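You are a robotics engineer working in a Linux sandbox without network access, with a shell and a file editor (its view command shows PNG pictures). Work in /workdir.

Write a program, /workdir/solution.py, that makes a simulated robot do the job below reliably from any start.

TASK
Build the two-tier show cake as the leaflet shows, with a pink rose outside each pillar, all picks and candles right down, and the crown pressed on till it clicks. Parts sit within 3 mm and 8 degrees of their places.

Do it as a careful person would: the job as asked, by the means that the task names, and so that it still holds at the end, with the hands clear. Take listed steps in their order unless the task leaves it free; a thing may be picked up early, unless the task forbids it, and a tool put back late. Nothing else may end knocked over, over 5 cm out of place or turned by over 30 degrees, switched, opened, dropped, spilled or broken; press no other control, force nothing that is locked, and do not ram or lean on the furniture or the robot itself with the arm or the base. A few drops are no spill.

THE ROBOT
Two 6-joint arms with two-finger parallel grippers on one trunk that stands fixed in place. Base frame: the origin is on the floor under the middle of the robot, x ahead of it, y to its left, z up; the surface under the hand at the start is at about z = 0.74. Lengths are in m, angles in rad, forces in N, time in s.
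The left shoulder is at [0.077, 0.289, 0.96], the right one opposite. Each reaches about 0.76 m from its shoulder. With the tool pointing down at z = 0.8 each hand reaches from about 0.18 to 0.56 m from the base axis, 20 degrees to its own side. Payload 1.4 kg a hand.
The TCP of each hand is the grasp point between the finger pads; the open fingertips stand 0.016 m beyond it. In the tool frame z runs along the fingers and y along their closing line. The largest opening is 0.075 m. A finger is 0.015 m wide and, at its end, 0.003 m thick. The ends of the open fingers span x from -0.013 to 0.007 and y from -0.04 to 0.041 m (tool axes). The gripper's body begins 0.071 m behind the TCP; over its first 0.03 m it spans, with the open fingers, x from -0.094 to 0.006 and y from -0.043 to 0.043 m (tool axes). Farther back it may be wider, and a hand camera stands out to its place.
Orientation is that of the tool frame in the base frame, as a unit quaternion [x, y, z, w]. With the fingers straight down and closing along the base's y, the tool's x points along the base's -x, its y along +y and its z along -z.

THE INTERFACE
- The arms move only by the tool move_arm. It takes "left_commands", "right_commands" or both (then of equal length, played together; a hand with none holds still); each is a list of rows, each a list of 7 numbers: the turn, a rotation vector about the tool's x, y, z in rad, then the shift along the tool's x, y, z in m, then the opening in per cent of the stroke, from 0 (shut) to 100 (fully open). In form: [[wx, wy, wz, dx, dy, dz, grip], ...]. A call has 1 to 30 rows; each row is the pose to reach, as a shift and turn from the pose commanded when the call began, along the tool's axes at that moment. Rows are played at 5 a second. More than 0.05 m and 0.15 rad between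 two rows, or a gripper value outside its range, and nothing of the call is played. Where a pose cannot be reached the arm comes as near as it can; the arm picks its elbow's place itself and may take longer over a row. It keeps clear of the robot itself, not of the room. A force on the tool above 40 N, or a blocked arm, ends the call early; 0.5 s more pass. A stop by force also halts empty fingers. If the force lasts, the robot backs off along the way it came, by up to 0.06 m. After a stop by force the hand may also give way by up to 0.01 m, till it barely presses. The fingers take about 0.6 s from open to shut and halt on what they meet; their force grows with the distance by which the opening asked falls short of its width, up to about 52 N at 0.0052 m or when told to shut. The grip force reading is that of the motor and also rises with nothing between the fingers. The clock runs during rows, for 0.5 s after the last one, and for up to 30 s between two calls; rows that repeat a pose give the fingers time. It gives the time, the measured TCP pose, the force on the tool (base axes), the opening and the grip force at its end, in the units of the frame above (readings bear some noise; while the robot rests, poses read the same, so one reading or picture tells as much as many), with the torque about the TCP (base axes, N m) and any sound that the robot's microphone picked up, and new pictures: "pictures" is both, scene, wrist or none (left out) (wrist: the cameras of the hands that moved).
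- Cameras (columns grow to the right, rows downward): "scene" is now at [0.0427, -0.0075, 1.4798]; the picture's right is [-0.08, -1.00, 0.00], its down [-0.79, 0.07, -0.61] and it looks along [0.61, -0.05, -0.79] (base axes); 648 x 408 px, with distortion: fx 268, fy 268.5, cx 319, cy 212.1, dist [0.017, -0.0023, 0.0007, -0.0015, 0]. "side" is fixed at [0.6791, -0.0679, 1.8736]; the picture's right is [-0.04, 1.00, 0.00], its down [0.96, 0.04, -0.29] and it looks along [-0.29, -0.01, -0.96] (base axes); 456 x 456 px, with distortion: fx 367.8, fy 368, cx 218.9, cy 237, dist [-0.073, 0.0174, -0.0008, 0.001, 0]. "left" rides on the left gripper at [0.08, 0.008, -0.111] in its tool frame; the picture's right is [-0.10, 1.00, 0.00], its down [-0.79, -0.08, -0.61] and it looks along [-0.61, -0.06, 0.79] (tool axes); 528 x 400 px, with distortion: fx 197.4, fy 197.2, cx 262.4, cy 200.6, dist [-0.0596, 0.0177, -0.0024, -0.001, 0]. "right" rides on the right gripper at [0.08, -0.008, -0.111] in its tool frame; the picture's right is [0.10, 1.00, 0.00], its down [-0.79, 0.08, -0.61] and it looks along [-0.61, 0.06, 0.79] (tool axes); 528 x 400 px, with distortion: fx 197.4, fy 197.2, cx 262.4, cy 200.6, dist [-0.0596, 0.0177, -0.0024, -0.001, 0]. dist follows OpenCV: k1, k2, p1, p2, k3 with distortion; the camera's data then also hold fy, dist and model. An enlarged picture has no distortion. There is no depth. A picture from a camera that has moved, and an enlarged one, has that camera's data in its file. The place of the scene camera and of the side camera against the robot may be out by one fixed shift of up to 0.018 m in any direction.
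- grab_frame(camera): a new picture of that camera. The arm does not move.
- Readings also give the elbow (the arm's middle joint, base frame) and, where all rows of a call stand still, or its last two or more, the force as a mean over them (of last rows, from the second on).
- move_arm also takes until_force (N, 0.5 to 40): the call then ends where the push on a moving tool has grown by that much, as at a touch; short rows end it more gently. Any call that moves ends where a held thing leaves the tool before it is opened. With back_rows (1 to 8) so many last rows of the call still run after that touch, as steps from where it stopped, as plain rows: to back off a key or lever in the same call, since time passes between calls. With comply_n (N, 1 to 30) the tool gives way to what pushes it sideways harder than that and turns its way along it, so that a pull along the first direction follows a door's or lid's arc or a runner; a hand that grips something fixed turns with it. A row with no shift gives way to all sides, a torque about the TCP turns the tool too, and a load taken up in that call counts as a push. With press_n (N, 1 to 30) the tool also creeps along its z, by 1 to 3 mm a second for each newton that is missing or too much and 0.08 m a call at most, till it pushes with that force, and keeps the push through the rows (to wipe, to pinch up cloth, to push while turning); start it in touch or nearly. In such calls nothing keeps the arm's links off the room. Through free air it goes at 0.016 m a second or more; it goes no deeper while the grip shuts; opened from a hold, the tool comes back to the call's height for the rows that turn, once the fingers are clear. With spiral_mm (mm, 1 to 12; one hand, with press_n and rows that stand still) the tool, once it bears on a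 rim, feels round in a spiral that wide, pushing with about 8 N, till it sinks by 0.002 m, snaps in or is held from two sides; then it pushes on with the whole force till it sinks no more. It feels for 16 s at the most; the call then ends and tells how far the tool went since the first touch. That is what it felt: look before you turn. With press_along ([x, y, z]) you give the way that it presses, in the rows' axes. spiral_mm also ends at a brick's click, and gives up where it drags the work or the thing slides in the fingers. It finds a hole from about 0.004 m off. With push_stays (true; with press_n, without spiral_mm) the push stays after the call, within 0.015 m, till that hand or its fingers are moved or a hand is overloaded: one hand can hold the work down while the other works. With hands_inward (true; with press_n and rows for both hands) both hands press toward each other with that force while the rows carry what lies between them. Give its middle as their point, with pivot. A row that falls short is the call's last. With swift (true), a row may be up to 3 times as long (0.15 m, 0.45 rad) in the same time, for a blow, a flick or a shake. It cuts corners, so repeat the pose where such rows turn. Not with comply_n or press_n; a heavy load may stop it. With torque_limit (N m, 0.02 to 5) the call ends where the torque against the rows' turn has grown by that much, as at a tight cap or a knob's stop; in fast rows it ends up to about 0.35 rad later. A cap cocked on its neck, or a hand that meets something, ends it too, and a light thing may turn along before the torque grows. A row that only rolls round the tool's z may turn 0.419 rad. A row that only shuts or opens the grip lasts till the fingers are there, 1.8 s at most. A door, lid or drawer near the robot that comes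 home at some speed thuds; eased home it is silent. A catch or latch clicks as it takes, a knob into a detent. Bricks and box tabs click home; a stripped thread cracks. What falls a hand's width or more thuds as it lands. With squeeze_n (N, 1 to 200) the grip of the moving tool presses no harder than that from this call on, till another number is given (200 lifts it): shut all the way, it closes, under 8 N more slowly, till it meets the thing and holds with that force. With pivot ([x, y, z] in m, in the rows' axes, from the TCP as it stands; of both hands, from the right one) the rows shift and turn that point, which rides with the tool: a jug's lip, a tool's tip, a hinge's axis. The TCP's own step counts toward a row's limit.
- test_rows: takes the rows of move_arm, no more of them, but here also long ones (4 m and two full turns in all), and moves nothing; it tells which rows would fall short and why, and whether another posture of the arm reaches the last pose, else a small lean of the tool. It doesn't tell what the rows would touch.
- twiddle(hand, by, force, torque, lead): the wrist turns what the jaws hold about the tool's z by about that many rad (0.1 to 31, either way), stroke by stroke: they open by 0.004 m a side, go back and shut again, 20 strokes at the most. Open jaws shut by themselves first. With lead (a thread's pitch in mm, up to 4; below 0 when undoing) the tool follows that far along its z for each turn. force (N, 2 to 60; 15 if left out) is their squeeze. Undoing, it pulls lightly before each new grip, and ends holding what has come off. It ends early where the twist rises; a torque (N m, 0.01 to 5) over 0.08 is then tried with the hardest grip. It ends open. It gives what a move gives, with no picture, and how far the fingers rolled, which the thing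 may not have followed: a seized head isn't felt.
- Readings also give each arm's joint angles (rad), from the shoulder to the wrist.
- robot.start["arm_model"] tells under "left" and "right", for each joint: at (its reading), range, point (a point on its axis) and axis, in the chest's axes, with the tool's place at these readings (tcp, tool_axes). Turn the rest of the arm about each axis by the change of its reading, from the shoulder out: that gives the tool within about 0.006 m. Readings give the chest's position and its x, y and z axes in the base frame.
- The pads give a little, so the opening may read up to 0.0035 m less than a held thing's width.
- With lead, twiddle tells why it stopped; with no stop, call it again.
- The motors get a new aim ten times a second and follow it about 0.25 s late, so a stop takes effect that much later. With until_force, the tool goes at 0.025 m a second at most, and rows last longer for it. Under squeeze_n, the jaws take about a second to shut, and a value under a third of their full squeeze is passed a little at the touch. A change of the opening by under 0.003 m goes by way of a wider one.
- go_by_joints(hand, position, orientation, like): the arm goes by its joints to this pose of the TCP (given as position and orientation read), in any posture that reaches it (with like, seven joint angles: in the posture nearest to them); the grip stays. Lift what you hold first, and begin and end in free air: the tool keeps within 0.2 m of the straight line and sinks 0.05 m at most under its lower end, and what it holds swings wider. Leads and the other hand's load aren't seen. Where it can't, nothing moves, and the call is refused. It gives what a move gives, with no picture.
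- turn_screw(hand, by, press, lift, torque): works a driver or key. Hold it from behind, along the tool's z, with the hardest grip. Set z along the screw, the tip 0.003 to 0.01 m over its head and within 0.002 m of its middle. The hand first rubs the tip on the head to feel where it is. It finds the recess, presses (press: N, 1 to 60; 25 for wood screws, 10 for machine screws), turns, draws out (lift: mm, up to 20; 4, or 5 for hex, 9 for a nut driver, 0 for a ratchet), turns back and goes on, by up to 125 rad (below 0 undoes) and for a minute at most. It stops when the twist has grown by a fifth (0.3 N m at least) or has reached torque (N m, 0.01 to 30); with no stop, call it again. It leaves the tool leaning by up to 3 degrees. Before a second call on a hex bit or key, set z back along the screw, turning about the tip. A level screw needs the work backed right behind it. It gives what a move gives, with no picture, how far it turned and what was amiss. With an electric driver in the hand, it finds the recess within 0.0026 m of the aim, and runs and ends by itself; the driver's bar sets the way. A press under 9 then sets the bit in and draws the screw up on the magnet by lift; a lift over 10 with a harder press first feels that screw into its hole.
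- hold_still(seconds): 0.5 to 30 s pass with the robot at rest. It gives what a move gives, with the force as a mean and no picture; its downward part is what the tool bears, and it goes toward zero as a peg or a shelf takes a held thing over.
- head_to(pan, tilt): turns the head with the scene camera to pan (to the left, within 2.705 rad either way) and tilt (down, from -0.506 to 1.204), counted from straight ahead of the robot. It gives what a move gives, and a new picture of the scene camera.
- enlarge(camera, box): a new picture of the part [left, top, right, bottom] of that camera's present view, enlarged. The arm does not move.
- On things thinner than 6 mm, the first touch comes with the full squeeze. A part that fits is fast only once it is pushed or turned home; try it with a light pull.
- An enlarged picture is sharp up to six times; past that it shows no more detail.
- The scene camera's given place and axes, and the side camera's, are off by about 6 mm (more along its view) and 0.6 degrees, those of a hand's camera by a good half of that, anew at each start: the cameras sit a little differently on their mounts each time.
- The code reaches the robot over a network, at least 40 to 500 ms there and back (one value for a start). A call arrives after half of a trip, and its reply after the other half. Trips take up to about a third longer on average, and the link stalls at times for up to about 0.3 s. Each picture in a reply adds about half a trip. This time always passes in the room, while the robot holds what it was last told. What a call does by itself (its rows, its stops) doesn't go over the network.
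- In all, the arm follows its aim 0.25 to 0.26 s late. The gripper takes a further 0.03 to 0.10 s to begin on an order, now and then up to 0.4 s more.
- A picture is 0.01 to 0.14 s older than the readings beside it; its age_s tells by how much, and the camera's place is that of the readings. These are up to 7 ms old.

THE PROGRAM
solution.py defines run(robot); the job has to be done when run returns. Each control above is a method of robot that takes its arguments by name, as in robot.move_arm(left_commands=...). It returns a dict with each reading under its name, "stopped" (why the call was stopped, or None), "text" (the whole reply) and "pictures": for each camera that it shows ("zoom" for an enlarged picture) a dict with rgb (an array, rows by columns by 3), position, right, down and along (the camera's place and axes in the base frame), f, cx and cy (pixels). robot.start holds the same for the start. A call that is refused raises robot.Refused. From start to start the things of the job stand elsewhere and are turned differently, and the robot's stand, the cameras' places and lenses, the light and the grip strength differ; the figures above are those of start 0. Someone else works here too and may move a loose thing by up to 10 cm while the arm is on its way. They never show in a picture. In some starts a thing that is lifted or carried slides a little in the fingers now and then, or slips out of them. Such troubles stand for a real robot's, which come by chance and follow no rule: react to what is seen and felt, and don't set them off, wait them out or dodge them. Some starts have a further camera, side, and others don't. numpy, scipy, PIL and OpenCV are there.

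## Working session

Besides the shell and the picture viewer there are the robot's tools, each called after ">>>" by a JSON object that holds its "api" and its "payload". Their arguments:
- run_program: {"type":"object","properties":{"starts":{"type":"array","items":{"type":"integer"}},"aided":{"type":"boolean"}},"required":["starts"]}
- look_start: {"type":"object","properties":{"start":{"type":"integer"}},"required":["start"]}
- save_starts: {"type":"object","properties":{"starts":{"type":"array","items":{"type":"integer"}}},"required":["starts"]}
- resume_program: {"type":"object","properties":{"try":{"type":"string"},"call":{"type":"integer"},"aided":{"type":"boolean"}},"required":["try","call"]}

Start 0 reads:
time: 0.0
left_position: [0.3146, 0.1093, 0.9823]
left_orientation: [0.001, 1.0, -0.004, 0.0]
left_ft_force: [-0.2, -0.5, 0.4]
left_moment: [0.01, -0.01, -0.01]
left_gripper_width: 0.0753
left_finger_force: 0.0
left_joint angles: [0.565, 0.314, 0.0, 1.452, 1.372, 1.564, 0.564]
left_elbow: [0.1453, 0.2455, 1.2113]
right_position: [0.3154, -0.1124, 0.9819]
right_orientation: [-0.002, 1.0, 0.0, 0.003]
right_ft_force: [-0.3, 0.1, -0.4]
right_moment: [0.01, 0.02, 0.01]
right_gripper_width: 0.0749
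right_finger_force: 0.0
right_joint angles: [0.562, 0.309, 0.0, 1.459, 1.368, 1.573, 0.559]
right_elbow: [0.1461, -0.2458, 1.211]
chest position: [0.0, 0.0001, 0.96]
chest axes: [[1.0, 0.0004, 0.0], [-0.0004, 1.0, 0.0], [0.0, 0.0, 1.0]]
head pan, tilt: [-0.086, 0.918]
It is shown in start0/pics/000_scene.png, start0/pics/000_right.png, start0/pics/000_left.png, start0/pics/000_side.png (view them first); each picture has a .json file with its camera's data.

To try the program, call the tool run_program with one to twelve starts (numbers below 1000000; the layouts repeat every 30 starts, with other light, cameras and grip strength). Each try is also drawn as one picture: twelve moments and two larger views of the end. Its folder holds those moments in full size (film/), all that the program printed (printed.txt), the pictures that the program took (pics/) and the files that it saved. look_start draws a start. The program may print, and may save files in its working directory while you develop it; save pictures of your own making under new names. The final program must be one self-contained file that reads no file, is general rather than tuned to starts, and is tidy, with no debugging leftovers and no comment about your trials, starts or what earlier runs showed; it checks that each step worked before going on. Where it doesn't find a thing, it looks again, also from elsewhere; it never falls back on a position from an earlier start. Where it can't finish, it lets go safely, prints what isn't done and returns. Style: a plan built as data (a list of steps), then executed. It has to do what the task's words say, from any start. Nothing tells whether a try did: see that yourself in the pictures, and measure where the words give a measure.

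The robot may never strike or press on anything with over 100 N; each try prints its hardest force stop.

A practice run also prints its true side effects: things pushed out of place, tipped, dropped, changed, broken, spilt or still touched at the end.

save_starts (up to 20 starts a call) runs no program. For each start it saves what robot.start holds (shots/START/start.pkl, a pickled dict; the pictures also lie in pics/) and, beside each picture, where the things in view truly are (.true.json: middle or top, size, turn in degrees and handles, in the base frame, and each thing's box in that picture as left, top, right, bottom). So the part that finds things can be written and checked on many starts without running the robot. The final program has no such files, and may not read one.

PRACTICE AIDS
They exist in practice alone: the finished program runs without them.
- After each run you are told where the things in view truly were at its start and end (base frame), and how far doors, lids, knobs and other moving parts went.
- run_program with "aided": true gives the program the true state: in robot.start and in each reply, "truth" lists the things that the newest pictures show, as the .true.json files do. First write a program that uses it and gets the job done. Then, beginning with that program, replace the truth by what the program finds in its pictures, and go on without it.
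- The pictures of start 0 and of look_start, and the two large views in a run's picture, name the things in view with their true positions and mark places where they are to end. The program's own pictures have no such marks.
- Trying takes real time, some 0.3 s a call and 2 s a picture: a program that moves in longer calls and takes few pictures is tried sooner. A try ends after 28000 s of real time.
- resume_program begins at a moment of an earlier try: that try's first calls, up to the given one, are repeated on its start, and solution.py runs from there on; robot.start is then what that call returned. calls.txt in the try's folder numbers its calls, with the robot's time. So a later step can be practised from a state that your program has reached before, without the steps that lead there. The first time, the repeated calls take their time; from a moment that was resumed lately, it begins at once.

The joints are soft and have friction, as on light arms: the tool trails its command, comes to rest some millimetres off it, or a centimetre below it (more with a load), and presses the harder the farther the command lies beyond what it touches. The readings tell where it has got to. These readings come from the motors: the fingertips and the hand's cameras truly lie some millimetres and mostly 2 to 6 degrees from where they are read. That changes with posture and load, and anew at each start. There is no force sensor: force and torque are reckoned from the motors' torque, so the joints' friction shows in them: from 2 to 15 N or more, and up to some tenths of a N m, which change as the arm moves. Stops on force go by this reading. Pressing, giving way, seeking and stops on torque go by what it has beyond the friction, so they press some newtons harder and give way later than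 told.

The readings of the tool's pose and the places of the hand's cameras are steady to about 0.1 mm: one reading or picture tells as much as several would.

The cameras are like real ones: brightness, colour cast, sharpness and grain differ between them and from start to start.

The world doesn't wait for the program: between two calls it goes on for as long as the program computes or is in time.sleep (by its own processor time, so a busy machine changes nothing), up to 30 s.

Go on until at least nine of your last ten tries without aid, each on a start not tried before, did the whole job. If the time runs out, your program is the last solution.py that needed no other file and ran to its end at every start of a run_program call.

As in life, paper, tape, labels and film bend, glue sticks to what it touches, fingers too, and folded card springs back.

```bash
cd /workdir; ls -laR . | head -100; nproc; free -g; python3 -c "import cv2, numpy, scipy; print(cv2.__version__, numpy.__version__, scipy.__version__)"
```

```text
.:
total 16
drwxr-xr-x  4 agent agent 4096 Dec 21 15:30 .
drwxr-xr-x 22 root  root  4096 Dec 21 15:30 ..
drwxr-xr-x  2 agent agent 4096 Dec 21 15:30 pics
drwxr-xr-x  3 agent agent 4096 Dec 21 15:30 start0

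./pics:
total 8
drwxr-xr-x 2 agent agent 4096 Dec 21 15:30 .
drwxr-xr-x 4 agent agent 4096 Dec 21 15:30 ..

./start0:
total 12
drwxr-xr-x 3 agent agent 4096 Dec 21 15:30 .
drwxr-xr-x 4 agent agent 4096 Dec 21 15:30 ..
drwxr-xr-x 2 agent agent 4096 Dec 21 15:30 pics

./start0/pics:
total 1188
drwxr-xr-x 2 agent agent   4096 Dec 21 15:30 .
drwxr-xr-x 3 agent agent   4096 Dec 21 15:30 ..
-rw-r--r-- 1 agent agent    277 Jan  1  1970 000_left.json
-rw-r--r-- 1 agent agent 289024 Jan  1  1970 000_left.png
-rw-r--r-- 1 agent agent    278 Jan  1  1970 000_right.json
-rw-r--r-- 1 agent agent 278111 Jan  1  1970 000_right.png
-rw-r--r-- 1 agent agent    278 Jan  1  1970 000_scene.json
-rw-r--r-- 1 agent agent 343723 Jan  1  1970 000_scene.png
-rw-r--r-- 1 agent agent    274 Jan  1  1970 000_side.json
-rw-r--r-- 1 agent agent 277079 Jan  1  1970 000_side.png
2
               total        used        free      shared  buff/cache   available
Mem:               3           0           3           0           0           3
Swap:              0           0           0
4.12.0 2.3.5 1.16.1
```

View /workdir/start0/pics/000_scene.png

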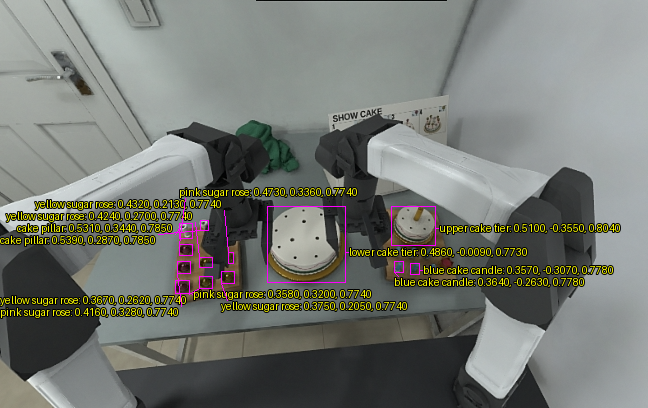

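View /workdir/start0/pics/000_right.png

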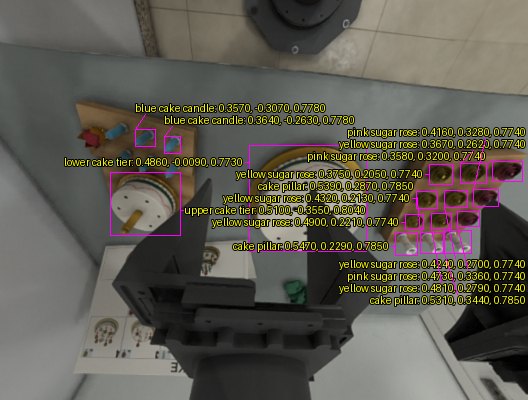

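View /workdir/start0/pics/000_left.png

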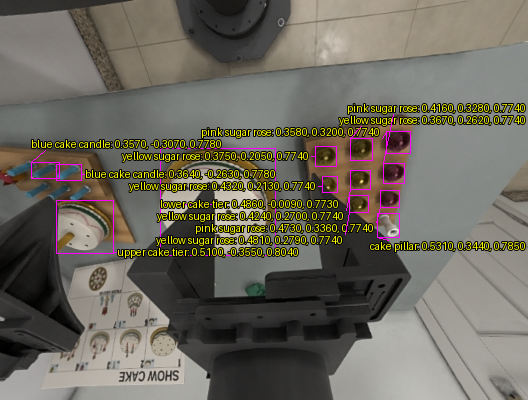

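View /workdir/start0/pics/000_side.png

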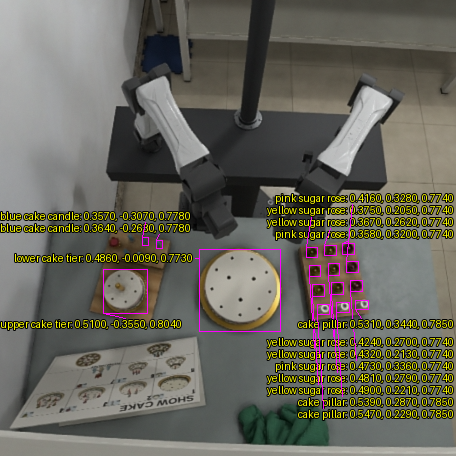

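>>> {"api": "save_starts", "payload": {"starts": [0,1,2,3,4,5,6,7,8,9,10,11,12,13,14,15,16,17,18,19]}}

```text
shots/0: start.pkl, pics/000_scene.true.json, pics/000_right.true.json, pics/000_left.true.json, pics/000_side.true.json
shots/1: start.pkl, pics/000_scene.true.json, pics/000_right.true.json, pics/000_left.true.json, pics/000_side.true.json
shots/2: start.pkl, pics/000_scene.true.json, pics/000_right.true.json, pics/000_left.true.json, pics/000_side.true.json
shots/3: start.pkl, pics/000_scene.true.json, pics/000_right.true.json, pics/000_left.true.json, pics/000_side.true.json
shots/4: start.pkl, pics/000_scene.true.json, pics/000_right.true.json, pics/000_left.true.json, pics/000_side.true.json
shots/5: start.pkl, pics/000_scene.true.json, pics/000_right.true.json, pics/000_left.true.json, pics/000_side.true.json
shots/6: start.pkl, pics/000_scene.true.json, pics/000_right.true.json, pics/000_left.true.json, pics/000_side.true.json
shots/7: start.pkl, pics/000_scene.true.json, pics/000_right.true.json, pics/000_left.true.json, pics/000_side.true.json
shots/8: start.pkl, pics/000_scene.true.json, pics/000_right.true.json, pics/000_left.true.json, pics/000_side.true.json
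shots/9: start.pkl, pics/000_scene.true.json, pics/000_right.true.json, pics/000_left.true.json, pics/000_side.true.json
shots/10: start.pkl, pics/000_scene.true.json, pics/000_right.true.json, pics/000_left.true.json, pics/000_side.true.json
shots/11: start.pkl, pics/000_scene.true.json, pics/000_right.true.json, pics/000_left.true.json, pics/000_side.true.json
shots/12: start.pkl, pics/000_scene.true.json, pics/000_right.true.json, pics/000_left.true.json, pics/000_side.true.json
shots/13: start.pkl, pics/000_scene.true.json, pics/000_right.true.json, pics/000_left.true.json, pics/000_side.true.json
shots/14: start.pkl, pics/000_scene.true.json, pics/000_right.true.json, pics/000_left.true.json, pics/000_side.true.json
shots/15: start.pkl, pics/000_scene.true.json, pics/000_right.true.json, pics/000_left.true.json, pics/000_side.true.json
shots/16: start.pkl, pics/000_scene.true.json, pics/000_right.true.json, pics/000_left.true.json, pics/000_side.true.json
shots/17: start.pkl, pics/000_scene.true.json, pics/000_right.true.json, pics/000_left.true.json, pics/000_side.true.json
shots/18: start.pkl, pics/000_scene.true.json, pics/000_right.true.json, pics/000_left.true.json, pics/000_side.true.json
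shots/19: start.pkl, pics/000_scene.true.json, pics/000_right.true.json, pics/000_left.true.json, pics/000_side.true.json
```

```bash
cd /workdir; cat start0/pics/*.json; ls -R shots | head -40
```

```text
{"position": [0.2352, 0.1179, 1.092], "right": [0.0992, 0.995, -0.0094], "down": [0.7859, -0.0726, 0.6141], "along": [0.6103, -0.0683, -0.7892], "f": 197.4, "cx": 262.4, "cy": 200.6, "fy": 197.2, "dist": [-0.0596, 0.0177, -0.0024, -0.001, 0], "model": "radial", "age_s": 0.029}{"position": [0.2355, -0.1202, 1.0925], "right": [-0.1017, 0.9948, -0.0009], "down": [0.7827, 0.0805, 0.6171], "along": [0.614, 0.0621, -0.7869], "f": 197.4, "cx": 262.4, "cy": 200.6, "fy": 197.2, "dist": [-0.0596, 0.0177, -0.0024, -0.001, 0], "model": "radial", "age_s": 0.048}{"position": [0.0427, -0.0075, 1.4798], "right": [-0.0842, -0.9965, 0.0], "down": [-0.7913, 0.0669, -0.6078], "along": [0.6057, -0.0512, -0.7941], "f": 268.0, "cx": 319.0, "cy": 212.1, "fy": 268.5, "dist": [0.017, -0.0023, 0.0007, -0.0015, 0], "model": "radial", "age_s": 0.052}{"position": [0.6791, -0.0679, 1.8736], "right": [-0.0388, 0.9992, 0.0], "down": [0.9553, 0.037, -0.2934], "along": [-0.2932, -0.0114, -0.956], "f": 367.8, "cx": 218.9, "cy": 237.0, "fy": 368.0, "dist": [-0.073, 0.0174, -0.0008, 0.001, 0], "model": "radial", "age_s": 0.095}shots:
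0
1
10
11
12
13
14
15
16
17
18
19
2
3
4
5
6
7
8
9

shots/0:
pics
start.pkl

shots/0/pics:
000_left.json
000_left.png
000_left.true.json
000_right.json
000_right.png
000_right.true.json
000_scene.json
000_scene.png
000_scene.true.json
000_side.json
000_side.png
000_side.true.json
```

```bash
cd /workdir; python3 -c "
import pickle,json
s=pickle.load(open('shots/0/start.pkl','rb'))
for k,v in s.items():
    if k=='pictures':
        for c,p in v.items(): print(c,{a:(b if a!='rgb' else b.shape) for a,b in p.items()})
    else: print(k,':',v)
for c in ['side','scene']:
  t=json.load(open('shots/0/pics/000_%s.true.json'%c))
  print(type(t))
  for e in (t if isinstance(t,list) else t.items()): print(e)
"
```

```text
stopped : None
text : time: 0.0
left_position: [0.3146, 0.1093, 0.9823]
left_orientation: [0.001, 1.0, -0.004, 0.0]
left_ft_force: [-0.2, -0.5, 0.4]
left_moment: [0.01, -0.01, -0.01]
left_gripper_width: 0.0753
left_finger_force: 0.0
left_joint angles: [0.565, 0.314, 0.0, 1.452, 1.372, 1.564, 0.564]
left_elbow: [0.1453, 0.2455, 1.2113]
right_position: [0.3154, -0.1124, 0.9819]
right_orientation: [-0.002, 1.0, 0.0, 0.003]
right_ft_force: [-0.3, 0.1, -0.4]
right_moment: [0.01, 0.02, 0.01]
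right_gripper_width: 0.0749
right_finger_force: 0.0
right_joint angles: [0.562, 0.309, 0.0, 1.459, 1.368, 1.573, 0.559]
right_elbow: [0.1461, -0.2458, 1.211]
chest position: [0.0, 0.0001, 0.96]
chest axes: [[1.0, 0.0004, 0.0], [-0.0004, 1.0, 0.0], [0.0, 0.0, 1.0]]
head pan, tilt: [-0.086, 0.918]
time : 0.0
left_position : [0.3146, 0.1093, 0.9823]
left_orientation : [0.001, 1.0, -0.004, 0.0]
left_ft_force : [-0.2, -0.5, 0.4]
left_moment : [0.01, -0.01, -0.01]
left_gripper_width : 0.0753
left_finger_force : 0.0
left_joint angles : [0.565, 0.314, 0.0, 1.452, 1.372, 1.564, 0.564]
left_elbow : [0.1453, 0.2455, 1.2113]
right_position : [0.3154, -0.1124, 0.9819]
right_orientation : [-0.002, 1.0, 0.0, 0.003]
right_ft_force : [-0.3, 0.1, -0.4]
right_moment : [0.01, 0.02, 0.01]
right_gripper_width : 0.0749
right_finger_force : 0.0
right_joint angles : [0.562, 0.309, 0.0, 1.459, 1.368, 1.573, 0.559]
right_elbow : [0.1461, -0.2458, 1.211]
chest position : [0.0, 0.0001, 0.96]
chest axes : [[1.0, 0.0004, 0.0], [-0.0004, 1.0, 0.0], [0.0, 0.0, 1.0]]
head pan, tilt : [-0.086, 0.918]
scene {'position': array([ 0.0427, -0.0075,  1.4798]), 'right': array([-0.0842, -0.9965,  0.    ]), 'down': array([-0.7913,  0.0669, -0.6078]), 'along': array([ 0.6057, -0.0512, -0.7941]), 'f': 268.0, 'cx': 319.0, 'cy': 212.1, 'fy': 268.5, 'dist': array([ 0.017 , -0.0023,  0.0007, -0.0015,  0.    ]), 'model': 'radial', 'age_s': 0.052, 'rgb': (408, 648, 3)}
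right {'position': array([ 0.2355, -0.1202,  1.0925]), 'right': array([-1.017e-01,  9.948e-01, -9.000e-04]), 'down': array([0.7827, 0.0805, 0.6171]), 'along': array([ 0.614 ,  0.0621, -0.7869]), 'f': 197.4, 'cx': 262.4, 'cy': 200.6, 'fy': 197.2, 'dist': array([-0.0596,  0.0177, -0.0024, -0.001 ,  0.    ]), 'model': 'radial', 'age_s': 0.048, 'rgb': (400, 528, 3)}
left {'position': array([0.2352, 0.1179, 1.092 ]), 'right': array([ 0.0992,  0.995 , -0.0094]), 'down': array([ 0.7859, -0.0726,  0.6141]), 'along': array([ 0.6103, -0.0683, -0.7892]), 'f': 197.4, 'cx': 262.4, 'cy': 200.6, 'fy': 197.2, 'dist': array([-0.0596,  0.0177, -0.0024, -0.001 ,  0.    ]), 'model': 'radial', 'age_s': 0.029, 'rgb': (400, 528, 3)}
side {'position': array([ 0.6791, -0.0679,  1.8736]), 'right': array([-0.0388,  0.9992,  0.    ]), 'down': array([ 0.9553,  0.037 , -0.2934]), 'along': array([-0.2932, -0.0114, -0.956 ]), 'f': 367.8, 'cx': 218.9, 'cy': 237.0, 'fy': 368.0, 'dist': array([-0.073 ,  0.0174, -0.0008,  0.001 ,  0.    ]), 'model': 'radial', 'age_s': 0.095, 'rgb': (456, 456, 3)}
arm_model : {'left': {'at': [0.56601, 0.31364, 0.0, 1.45142, 1.37183, 1.56364, 0.56374], 'range': [[-2.58309, 3.01942], [-1.53589, 2.05949], [0.0, 0.0], [0.03491, 3.05433], [-1.53589, 1.53589], [0.03491, 3.10669], [-2.05949, 2.05949]], 'point': [[0.06, 0.3, -0.0409], [0.0769, 0.2893, 0.0], [0.0769, 0.2893, 0.0], [0.1456, 0.2456, 0.2511], [0.3583, 0.1105, 0.2627], [0.392, 0.0891, 0.1889], [0.3586, 0.11, 0.1534]], 'axis': [[0.0, 0.0, -1.0], [0.5362, 0.8441, 0.0], [0.0, 0.0, 0.0], [0.5362, 0.8441, 0.0], [0.5362, 0.8441, 0.0], [0.8441, -0.5362, 0.0048], [-0.0003, 0.0086, 1.0]], 'slides': [False, False, False, False, False, False, False], 'tcp': [0.3147, 0.109, 0.0224], 'tool_axes': [[-1.0, 0.0022, -0.0003], [0.0022, 1.0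, -0.0086], [0.0003, -0.0086, -1.0]]}, 'right': {'at': [0.56182, 0.30823, 0.0, 1.45979, 1.36886, 1.57324, 0.55816], 'range': [[-2.58309, 3.01942], [-1.53589, 2.05949], [0.0, 0.0], [0.03491, 3.05433], [-1.53589, 1.53589], [0.03491, 3.10669], [-2.05949, 2.05949]], 'point': [[0.06, -0.3, -0.0409], [0.0769, -0.2893, 0.0], [0.0769, -0.2893, 0.0], [0.1447, -0.2466, 0.2516], [0.358, -0.1124, 0.2624], [0.3917, -0.0912, 0.1886], [0.3585, -0.1122, 0.1531]], 'axis': [[0.0, 0.0, 1.0], [-0.5328, 0.8463, 0.0], [0.0, 0.0, 0.0], [-0.5328, 0.8463, 0.0], [-0.5328, 0.8463, 0.0], [-0.8463, -0.5328, -0.0047], [0.0052, 0.0005, -1.0]], 'slides': [False, False, False, False, False, False, False], 'tcp': [0.3151, -0.1123, 0.0218], 'tool_axes': [[-1.0, -0.0037, -0.0052], [-0.0037, 1.0, 0.0005], [0.0052, 0.0005, -1.0]]}}
<class 'dict'>
('time_s', 0.0)
('things', [{'name': 'lower cake tier', 'centre': [0.486, -0.009, 0.773], 'size': [0.25, 0.25, 0.066], 'yaw': -91.0, 'tilt': 0, 'foot_top_z': [0.74, 0.806], 'box': [199, 249, 280, 331]}, {'name': 'pink sugar rose', 'centre': [0.358, 0.32, 0.774], 'size': [0.03, 0.03, 0.052], 'yaw': -82.0, 'tilt': 0, 'foot_top_z': [0.748, 0.8], 'box': [342, 243, 354, 254]}, {'name': 'yellow sugar rose', 'centre': [0.367, 0.262, 0.774], 'size': [0.03, 0.03, 0.052], 'yaw': -82.0, 'tilt': 0, 'foot_top_z': [0.748, 0.799], 'box': [324, 245, 336, 255]}, {'name': 'yellow sugar rose', 'centre': [0.375, 0.205, 0.774], 'size': [0.03, 0.03, 0.052], 'yaw': -82.0, 'tilt': 0, 'foot_top_z': [0.748, 0.8], 'box': [306, 247, 317, 257]}, {'name': 'pink sugar rose', 'centre': [0.416, 0.328, 0.774], 'size': [0.03, 0.03, 0.052], 'yaw': -82.0, 'tilt': 0, 'foot_top_z': [0.748, 0.799], 'box': [346, 261, 358, 272]}, {'name': 'yellow sugar rose', 'centre': [0.424, 0.27, 0.774], 'size': [0.03, 0.03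, 0.052], 'yaw': -82.0, 'tilt': 0, 'foot_top_z': [0.748, 0.799], 'box': [328, 263, 339, 275]}, {'name': 'yellow sugar rose', 'centre': [0.432, 0.213, 0.774], 'size': [0.03, 0.03, 0.052], 'yaw': -82.0, 'tilt': 0, 'foot_top_z': [0.748, 0.799], 'box': [309, 265, 320, 276]}, {'name': 'pink sugar rose', 'centre': [0.473, 0.336, 0.774], 'size': [0.03, 0.03, 0.052], 'yaw': -82.0, 'tilt': 0, 'foot_top_z': [0.748, 0.799], 'box': [350, 280, 362, 291]}, {'name': 'yellow sugar rose', 'centre': [0.481, 0.279, 0.774], 'size': [0.03, 0.03, 0.052], 'yaw': -82.0, 'tilt': 0, 'foot_top_z': [0.748, 0.799], 'box': [331, 282, 343, 294]}, {'name': 'yellow sugar rose', 'centre': [0.49, 0.221, 0.774], 'size': [0.03, 0.03, 0.052], 'yaw': -82.0, 'tilt': 0, 'foot_top_z': [0.748, 0.799], 'box': [312, 284, 324, 296]}, {'name': 'cake pillar', 'centre': [0.531, 0.344, 0.785], 'size': [0.022, 0.022, 0.074], 'yaw': -82.0, 'tilt': 0, 'foot_top_z': [0.748, 0.822], 'box': [355, 300, 368, 309]}, {'name': 'cake pillar', 'centre': [0.539, 0.287, 0.785], 'size': [0.022, 0.022, 0.074], 'yaw': -82.0, 'tilt': 0, 'foot_top_z': [0.748, 0.822], 'box': [336, 302, 349, 312]}, {'name': 'cake pillar', 'centre': [0.547, 0.229, 0.785], 'size': [0.022, 0.022, 0.074], 'yaw': -82.0, 'tilt': 0, 'foot_top_z': [0.748, 0.822], 'box': [317, 304, 329, 314]}, {'name': 'upper cake tier', 'centre': [0.51, -0.355, 0.804], 'size': [0.132, 0.132, 0.112], 'yaw': -100.0, 'tilt': 0, 'foot_top_z': [0.748, 0.86], 'box': [103, 269, 147, 313]}, {'name': 'blue cake candle', 'centre': [0.364, -0.263, 0.778], 'size': [0.016, 0.016, 0.061], 'yaw': -100.0, 'tilt': 0, 'foot_top_z': [0.748, 0.809], 'box': [156, 240, 162, 248]}, {'name': 'blue cake candle', 'centre': [0.357, -0.307, 0.778], 'size': [0.016, 0.016, 0.061], 'yaw': -100.0, 'tilt': 0, 'foot_top_z':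 [0.748, 0.809], 'box': [142, 237, 148, 245]}])
<class 'dict'>
('time_s', 0.0)
('things', [{'name': 'lower cake tier', 'centre': [0.486, -0.009, 0.773], 'size': [0.25, 0.25, 0.066], 'yaw': -91.0, 'tilt': 0, 'foot_top_z': [0.74, 0.806], 'box': [267, 206, 345, 282]}, {'name': 'pink sugar rose', 'centre': [0.358, 0.32, 0.774], 'size': [0.03, 0.03, 0.052], 'yaw': -82.0, 'tilt': 0, 'foot_top_z': [0.748, 0.8], 'box': [175, 280, 189, 293]}, {'name': 'yellow sugar rose', 'centre': [0.367, 0.262, 0.774], 'size': [0.03, 0.03, 0.052], 'yaw': -82.0, 'tilt': 0, 'foot_top_z': [0.748, 0.799], 'box': [199, 276, 212, 288]}, {'name': 'yellow sugar rose', 'centre': [0.375, 0.205, 0.774], 'size': [0.03, 0.03, 0.052], 'yaw': -82.0, 'tilt': 0, 'foot_top_z': [0.748, 0.8], 'box': [221, 271, 234, 283]}, {'name': 'pink sugar rose', 'centre': [0.416, 0.328, 0.774], 'size': [0.03, 0.03, 0.052], 'yaw': -82.0, 'tilt': 0, 'foot_top_z': [0.748, 0.799], 'box': [177, 261, 190, 273]}, {'name': 'yellow sugar rose', 'centre': [0.424, 0.27, 0.774], 'size': [0.03, 0.03, 0.052], 'yaw': -82.0, 'tilt': 0, 'foot_top_z': [0.748, 0.799], 'box': [199, 257, 212, 267]}, {'name': 'yellow sugar rose', 'centre': [0.432, 0.213, 0.774], 'size': [0.03, 0.03, 0.052], 'yaw': -82.0, 'tilt': 0, 'foot_top_z': [0.748, 0.799], 'box': [228, 252, 233, 263]}, {'name': 'pink sugar rose', 'centre': [0.473, 0.336, 0.774], 'size': [0.03, 0.03, 0.052], 'yaw': -82.0, 'tilt': 0, 'foot_top_z': [0.748, 0.799], 'box': [179, 244, 192, 255]}, {'name': 'yellow sugar rose', 'centre': [0.481, 0.279, 0.774], 'size': [0.03, 0.03, 0.052], 'yaw': -82.0, 'tilt': 0, 'foot_top_z': [0.748, 0.799]}, {'name': 'yellow sugar rose', 'centre': [0.49, 0.221, 0.774], 'size': [0.03, 0.03, 0.052], 'yaw': -82.0, 'tilt': 0, 'foot_top_z': [0.748, 0.799]}, {'name': 'cake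 pillar', 'centre': [0.531, 0.344, 0.785], 'size': [0.022, 0.022, 0.074], 'yaw': -82.0, 'tilt': 0, 'foot_top_z': [0.748, 0.822], 'box': [179, 223, 192, 238]}, {'name': 'cake pillar', 'centre': [0.539, 0.287, 0.785], 'size': [0.022, 0.022, 0.074], 'yaw': -82.0, 'tilt': 0, 'foot_top_z': [0.748, 0.822], 'box': [200, 220, 208, 230]}, {'name': 'cake pillar', 'centre': [0.547, 0.229, 0.785], 'size': [0.022, 0.022, 0.074], 'yaw': -82.0, 'tilt': 0, 'foot_top_z': [0.748, 0.822]}, {'name': 'upper cake tier', 'centre': [0.51, -0.355, 0.804], 'size': [0.132, 0.132, 0.112], 'yaw': -100.0, 'tilt': 0, 'foot_top_z': [0.748, 0.86], 'box': [391, 206, 435, 245]}, {'name': 'blue cake candle', 'centre': [0.364, -0.263, 0.778], 'size': [0.016, 0.016, 0.061], 'yaw': -100.0, 'tilt': 0, 'foot_top_z': [0.748, 0.809], 'box': [394, 261, 403, 272]}, {'name': 'blue cake candle', 'centre': [0.357, -0.307, 0.778], 'size': [0.016, 0.016, 0.061], 'yaw': -100.0, 'tilt': 0, 'foot_top_z': [0.748, 0.809], 'box': [410, 263, 419, 274]}])
```

```bash
cd /workdir; mkdir -p tmp; python3 -c "
from PIL import Image
for n,rng in enumerate([range(0,6),range(6,12),range(12,18)]):
    W=Image.new('RGB',(648*3,408*2))
    for i,s in enumerate(rng):
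        W.paste(Image.open(f'shots/{s}/pics/000_scene.png'),((i%3)*648,(i//3)*408))
    W.save(f'tmp/scenes{n}.png')
W=Image.new('RGB',(456*4,456*3))
for i,s in enumerate(range(12)):
    W.paste(Image.open(f'shots/{s}/pics/000_side.png'),((i%4)*456,(i//4)*456))
W.save('tmp/sides.png')
"
```

```text
(no output)
```

View /workdir/tmp/scenes0.png

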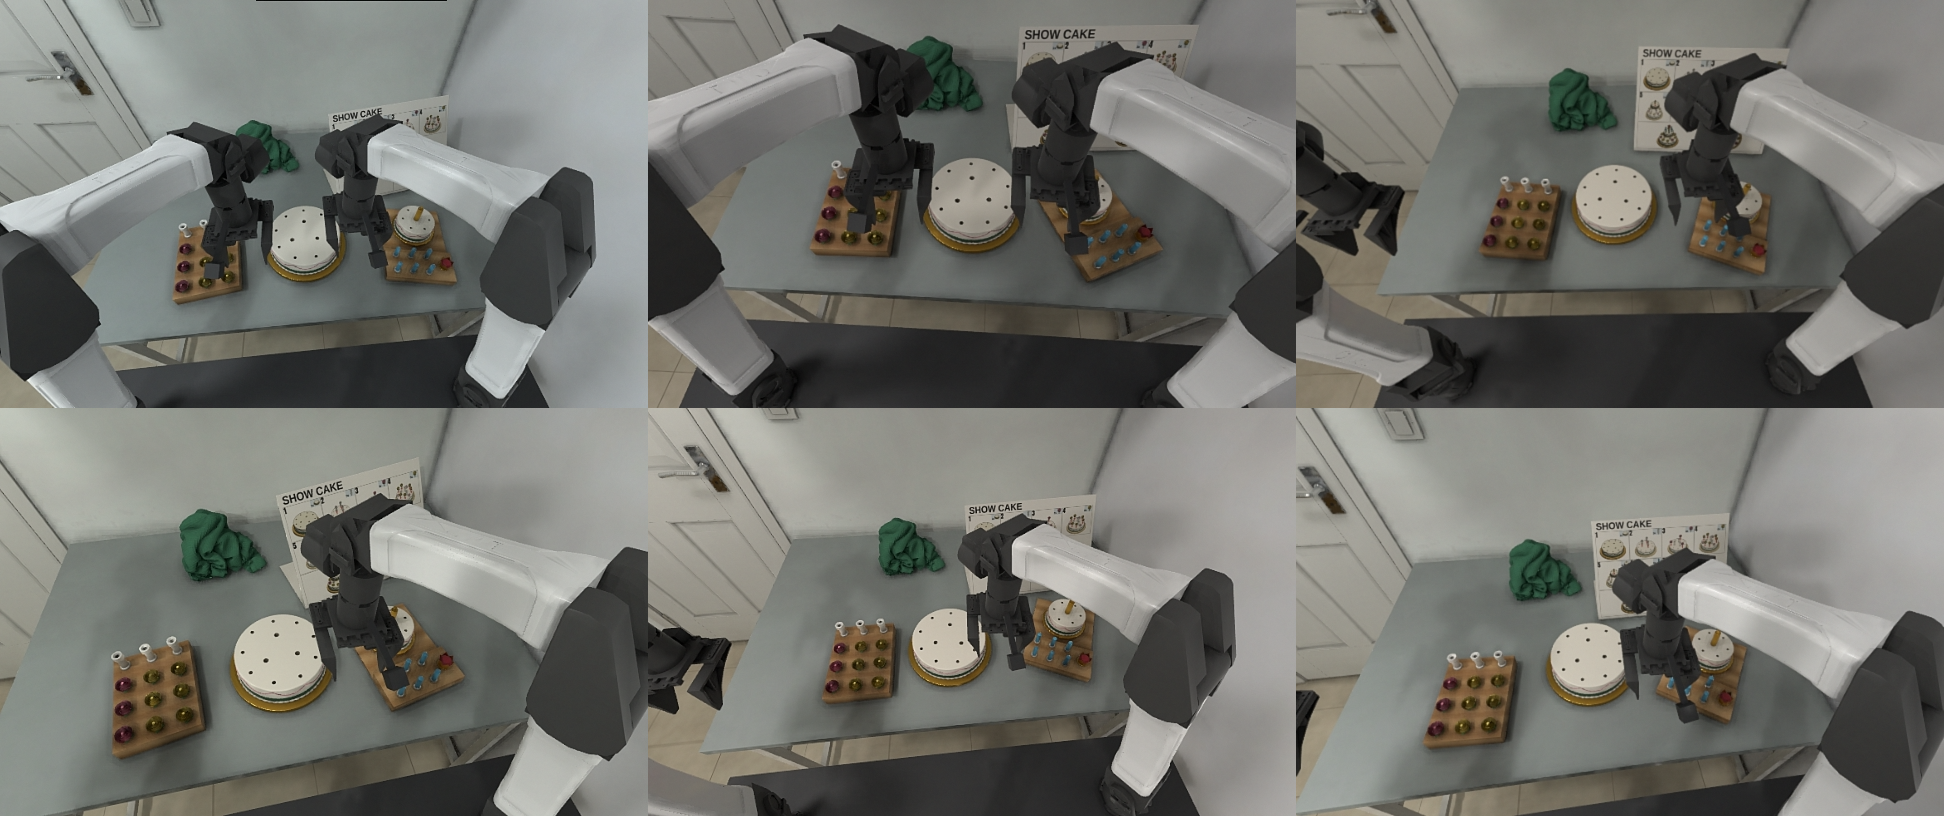

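View /workdir/tmp/sides.png

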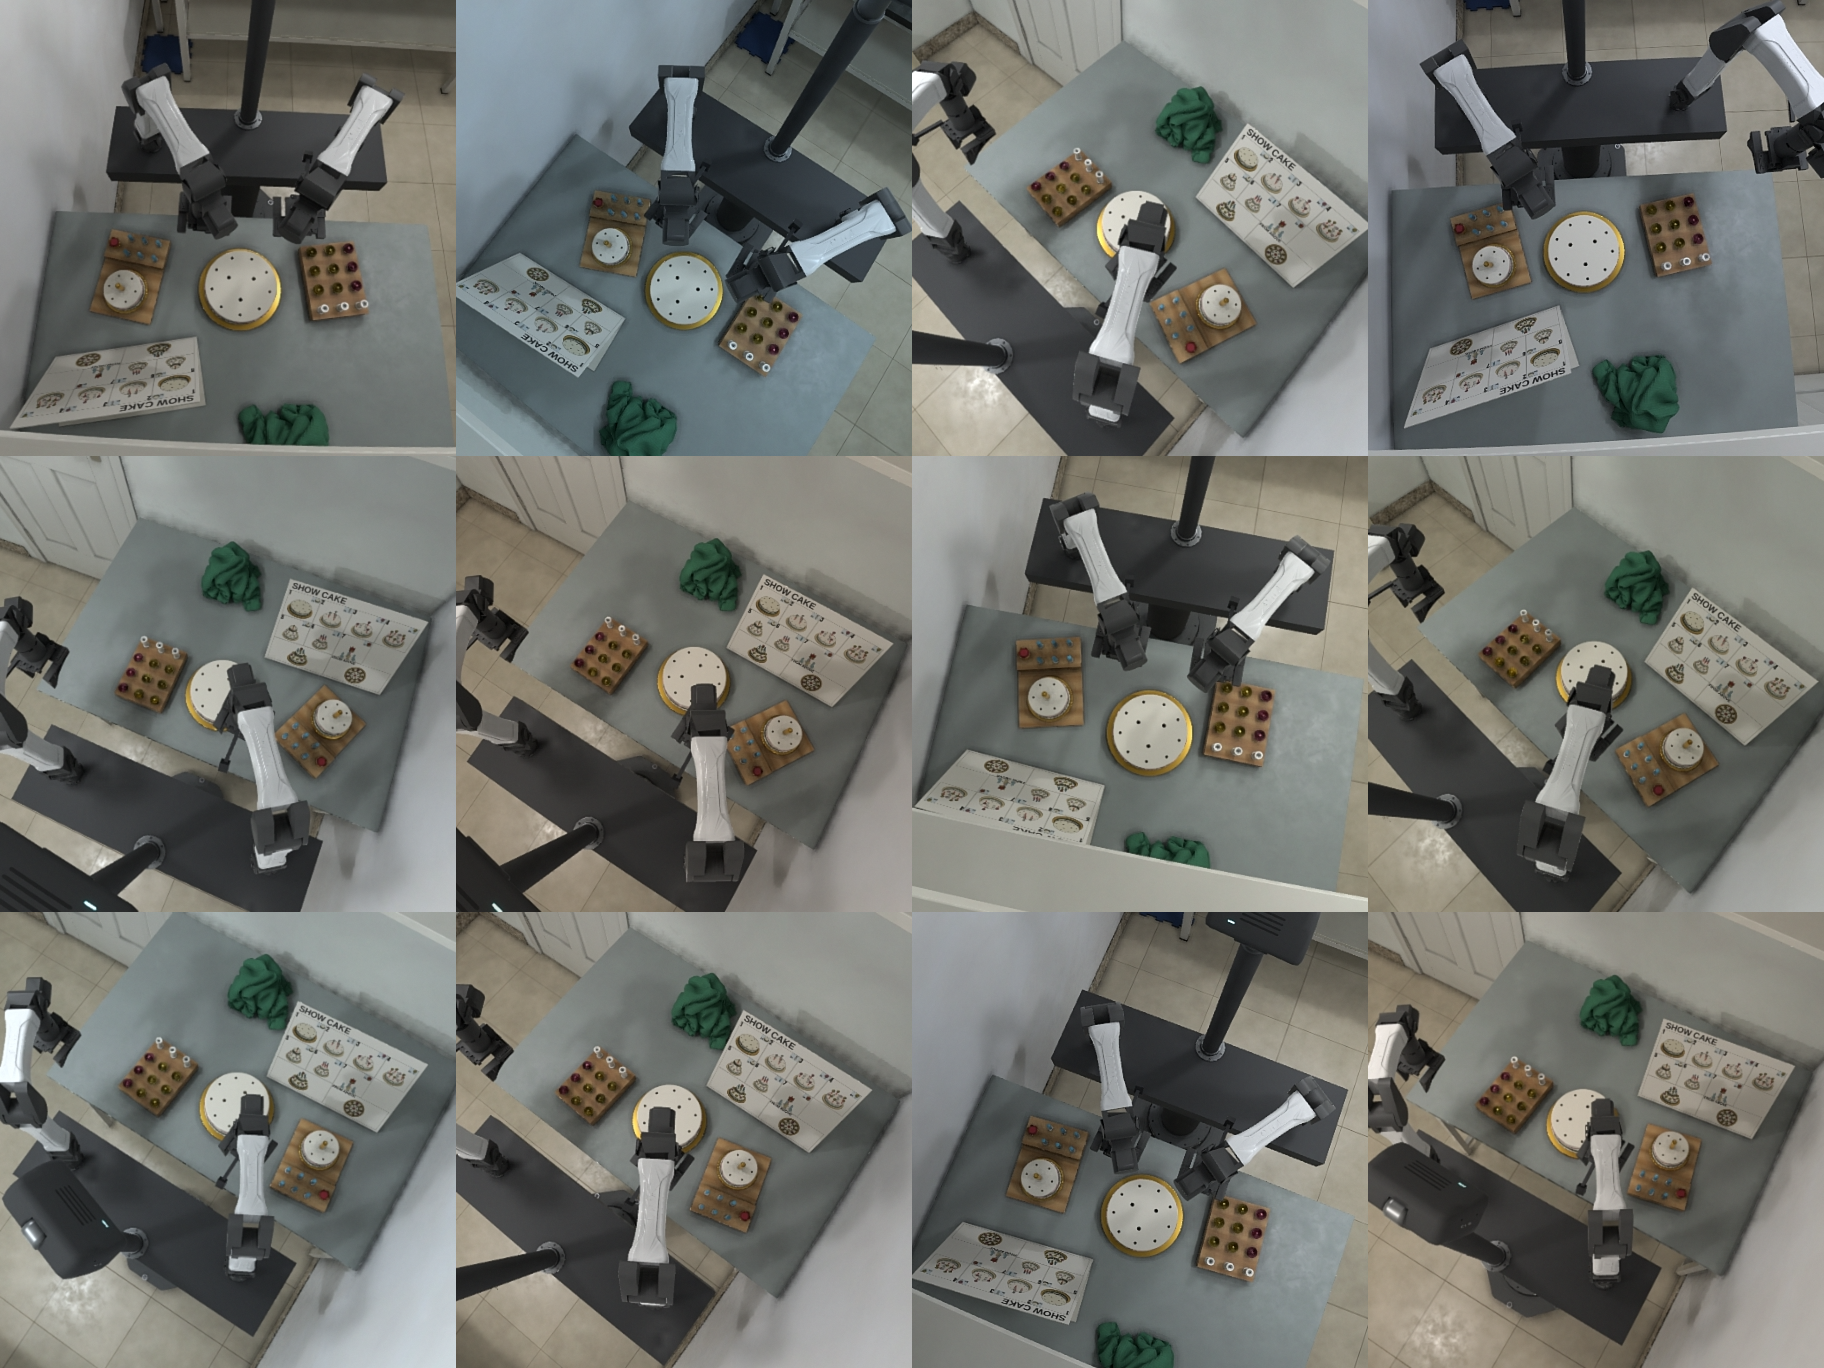

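>>> {"api": "save_starts", "payload": {"starts": [20,21,22,23,24,25,26,27,28,29,30,31,32,33,34,35,36,37,38,39]}}

```text
shots/20: start.pkl, pics/000_scene.true.json, pics/000_right.true.json, pics/000_left.true.json, pics/000_side.true.json
shots/21: start.pkl, pics/000_scene.true.json, pics/000_right.true.json, pics/000_left.true.json, pics/000_side.true.json
shots/22: start.pkl, pics/000_scene.true.json, pics/000_right.true.json, pics/000_left.true.json, pics/000_side.true.json
shots/23: start.pkl, pics/000_scene.true.json, pics/000_right.true.json, pics/000_left.true.json, pics/000_side.true.json
shots/24: start.pkl, pics/000_scene.true.json, pics/000_right.true.json, pics/000_left.true.json, pics/000_side.true.json
shots/25: start.pkl, pics/000_scene.true.json, pics/000_right.true.json, pics/000_left.true.json, pics/000_side.true.json
shots/26: start.pkl, pics/000_scene.true.json, pics/000_right.true.json, pics/000_left.true.json, pics/000_side.true.json
shots/27: start.pkl, pics/000_scene.true.json, pics/000_right.true.json, pics/000_left.true.json, pics/000_side.true.json
shots/28: start.pkl, pics/000_scene.true.json, pics/000_right.true.json, pics/000_left.true.json, pics/000_side.true.json
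shots/29: start.pkl, pics/000_scene.true.json, pics/000_right.true.json, pics/000_left.true.json, pics/000_side.true.json
shots/30: start.pkl, pics/000_scene.true.json, pics/000_right.true.json, pics/000_left.true.json, pics/000_side.true.json
shots/31: start.pkl, pics/000_scene.true.json, pics/000_right.true.json, pics/000_left.true.json, pics/000_side.true.json
shots/32: start.pkl, pics/000_scene.true.json, pics/000_right.true.json, pics/000_left.true.json, pics/000_side.true.json
shots/33: start.pkl, pics/000_scene.true.json, pics/000_right.true.json, pics/000_left.true.json, pics/000_side.true.json
shots/34: start.pkl, pics/000_scene.true.json, pics/000_right.true.json, pics/000_left.true.json, pics/000_side.true.json
shots/35: start.pkl, pics/000_scene.true.json, pics/000_right.true.json, pics/000_left.true.json, pics/000_side.true.json
shots/36: start.pkl, pics/000_scene.true.json, pics/000_right.true.json, pics/000_left.true.json, pics/000_side.true.json
shots/37: start.pkl, pics/000_scene.true.json, pics/000_right.true.json, pics/000_left.true.json, pics/000_side.true.json
shots/38: start.pkl, pics/000_scene.true.json, pics/000_right.true.json, pics/000_left.true.json, pics/000_side.true.json
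shots/39: start.pkl, pics/000_scene.true.json, pics/000_right.true.json, pics/000_left.true.json, pics/000_side.true.json
```

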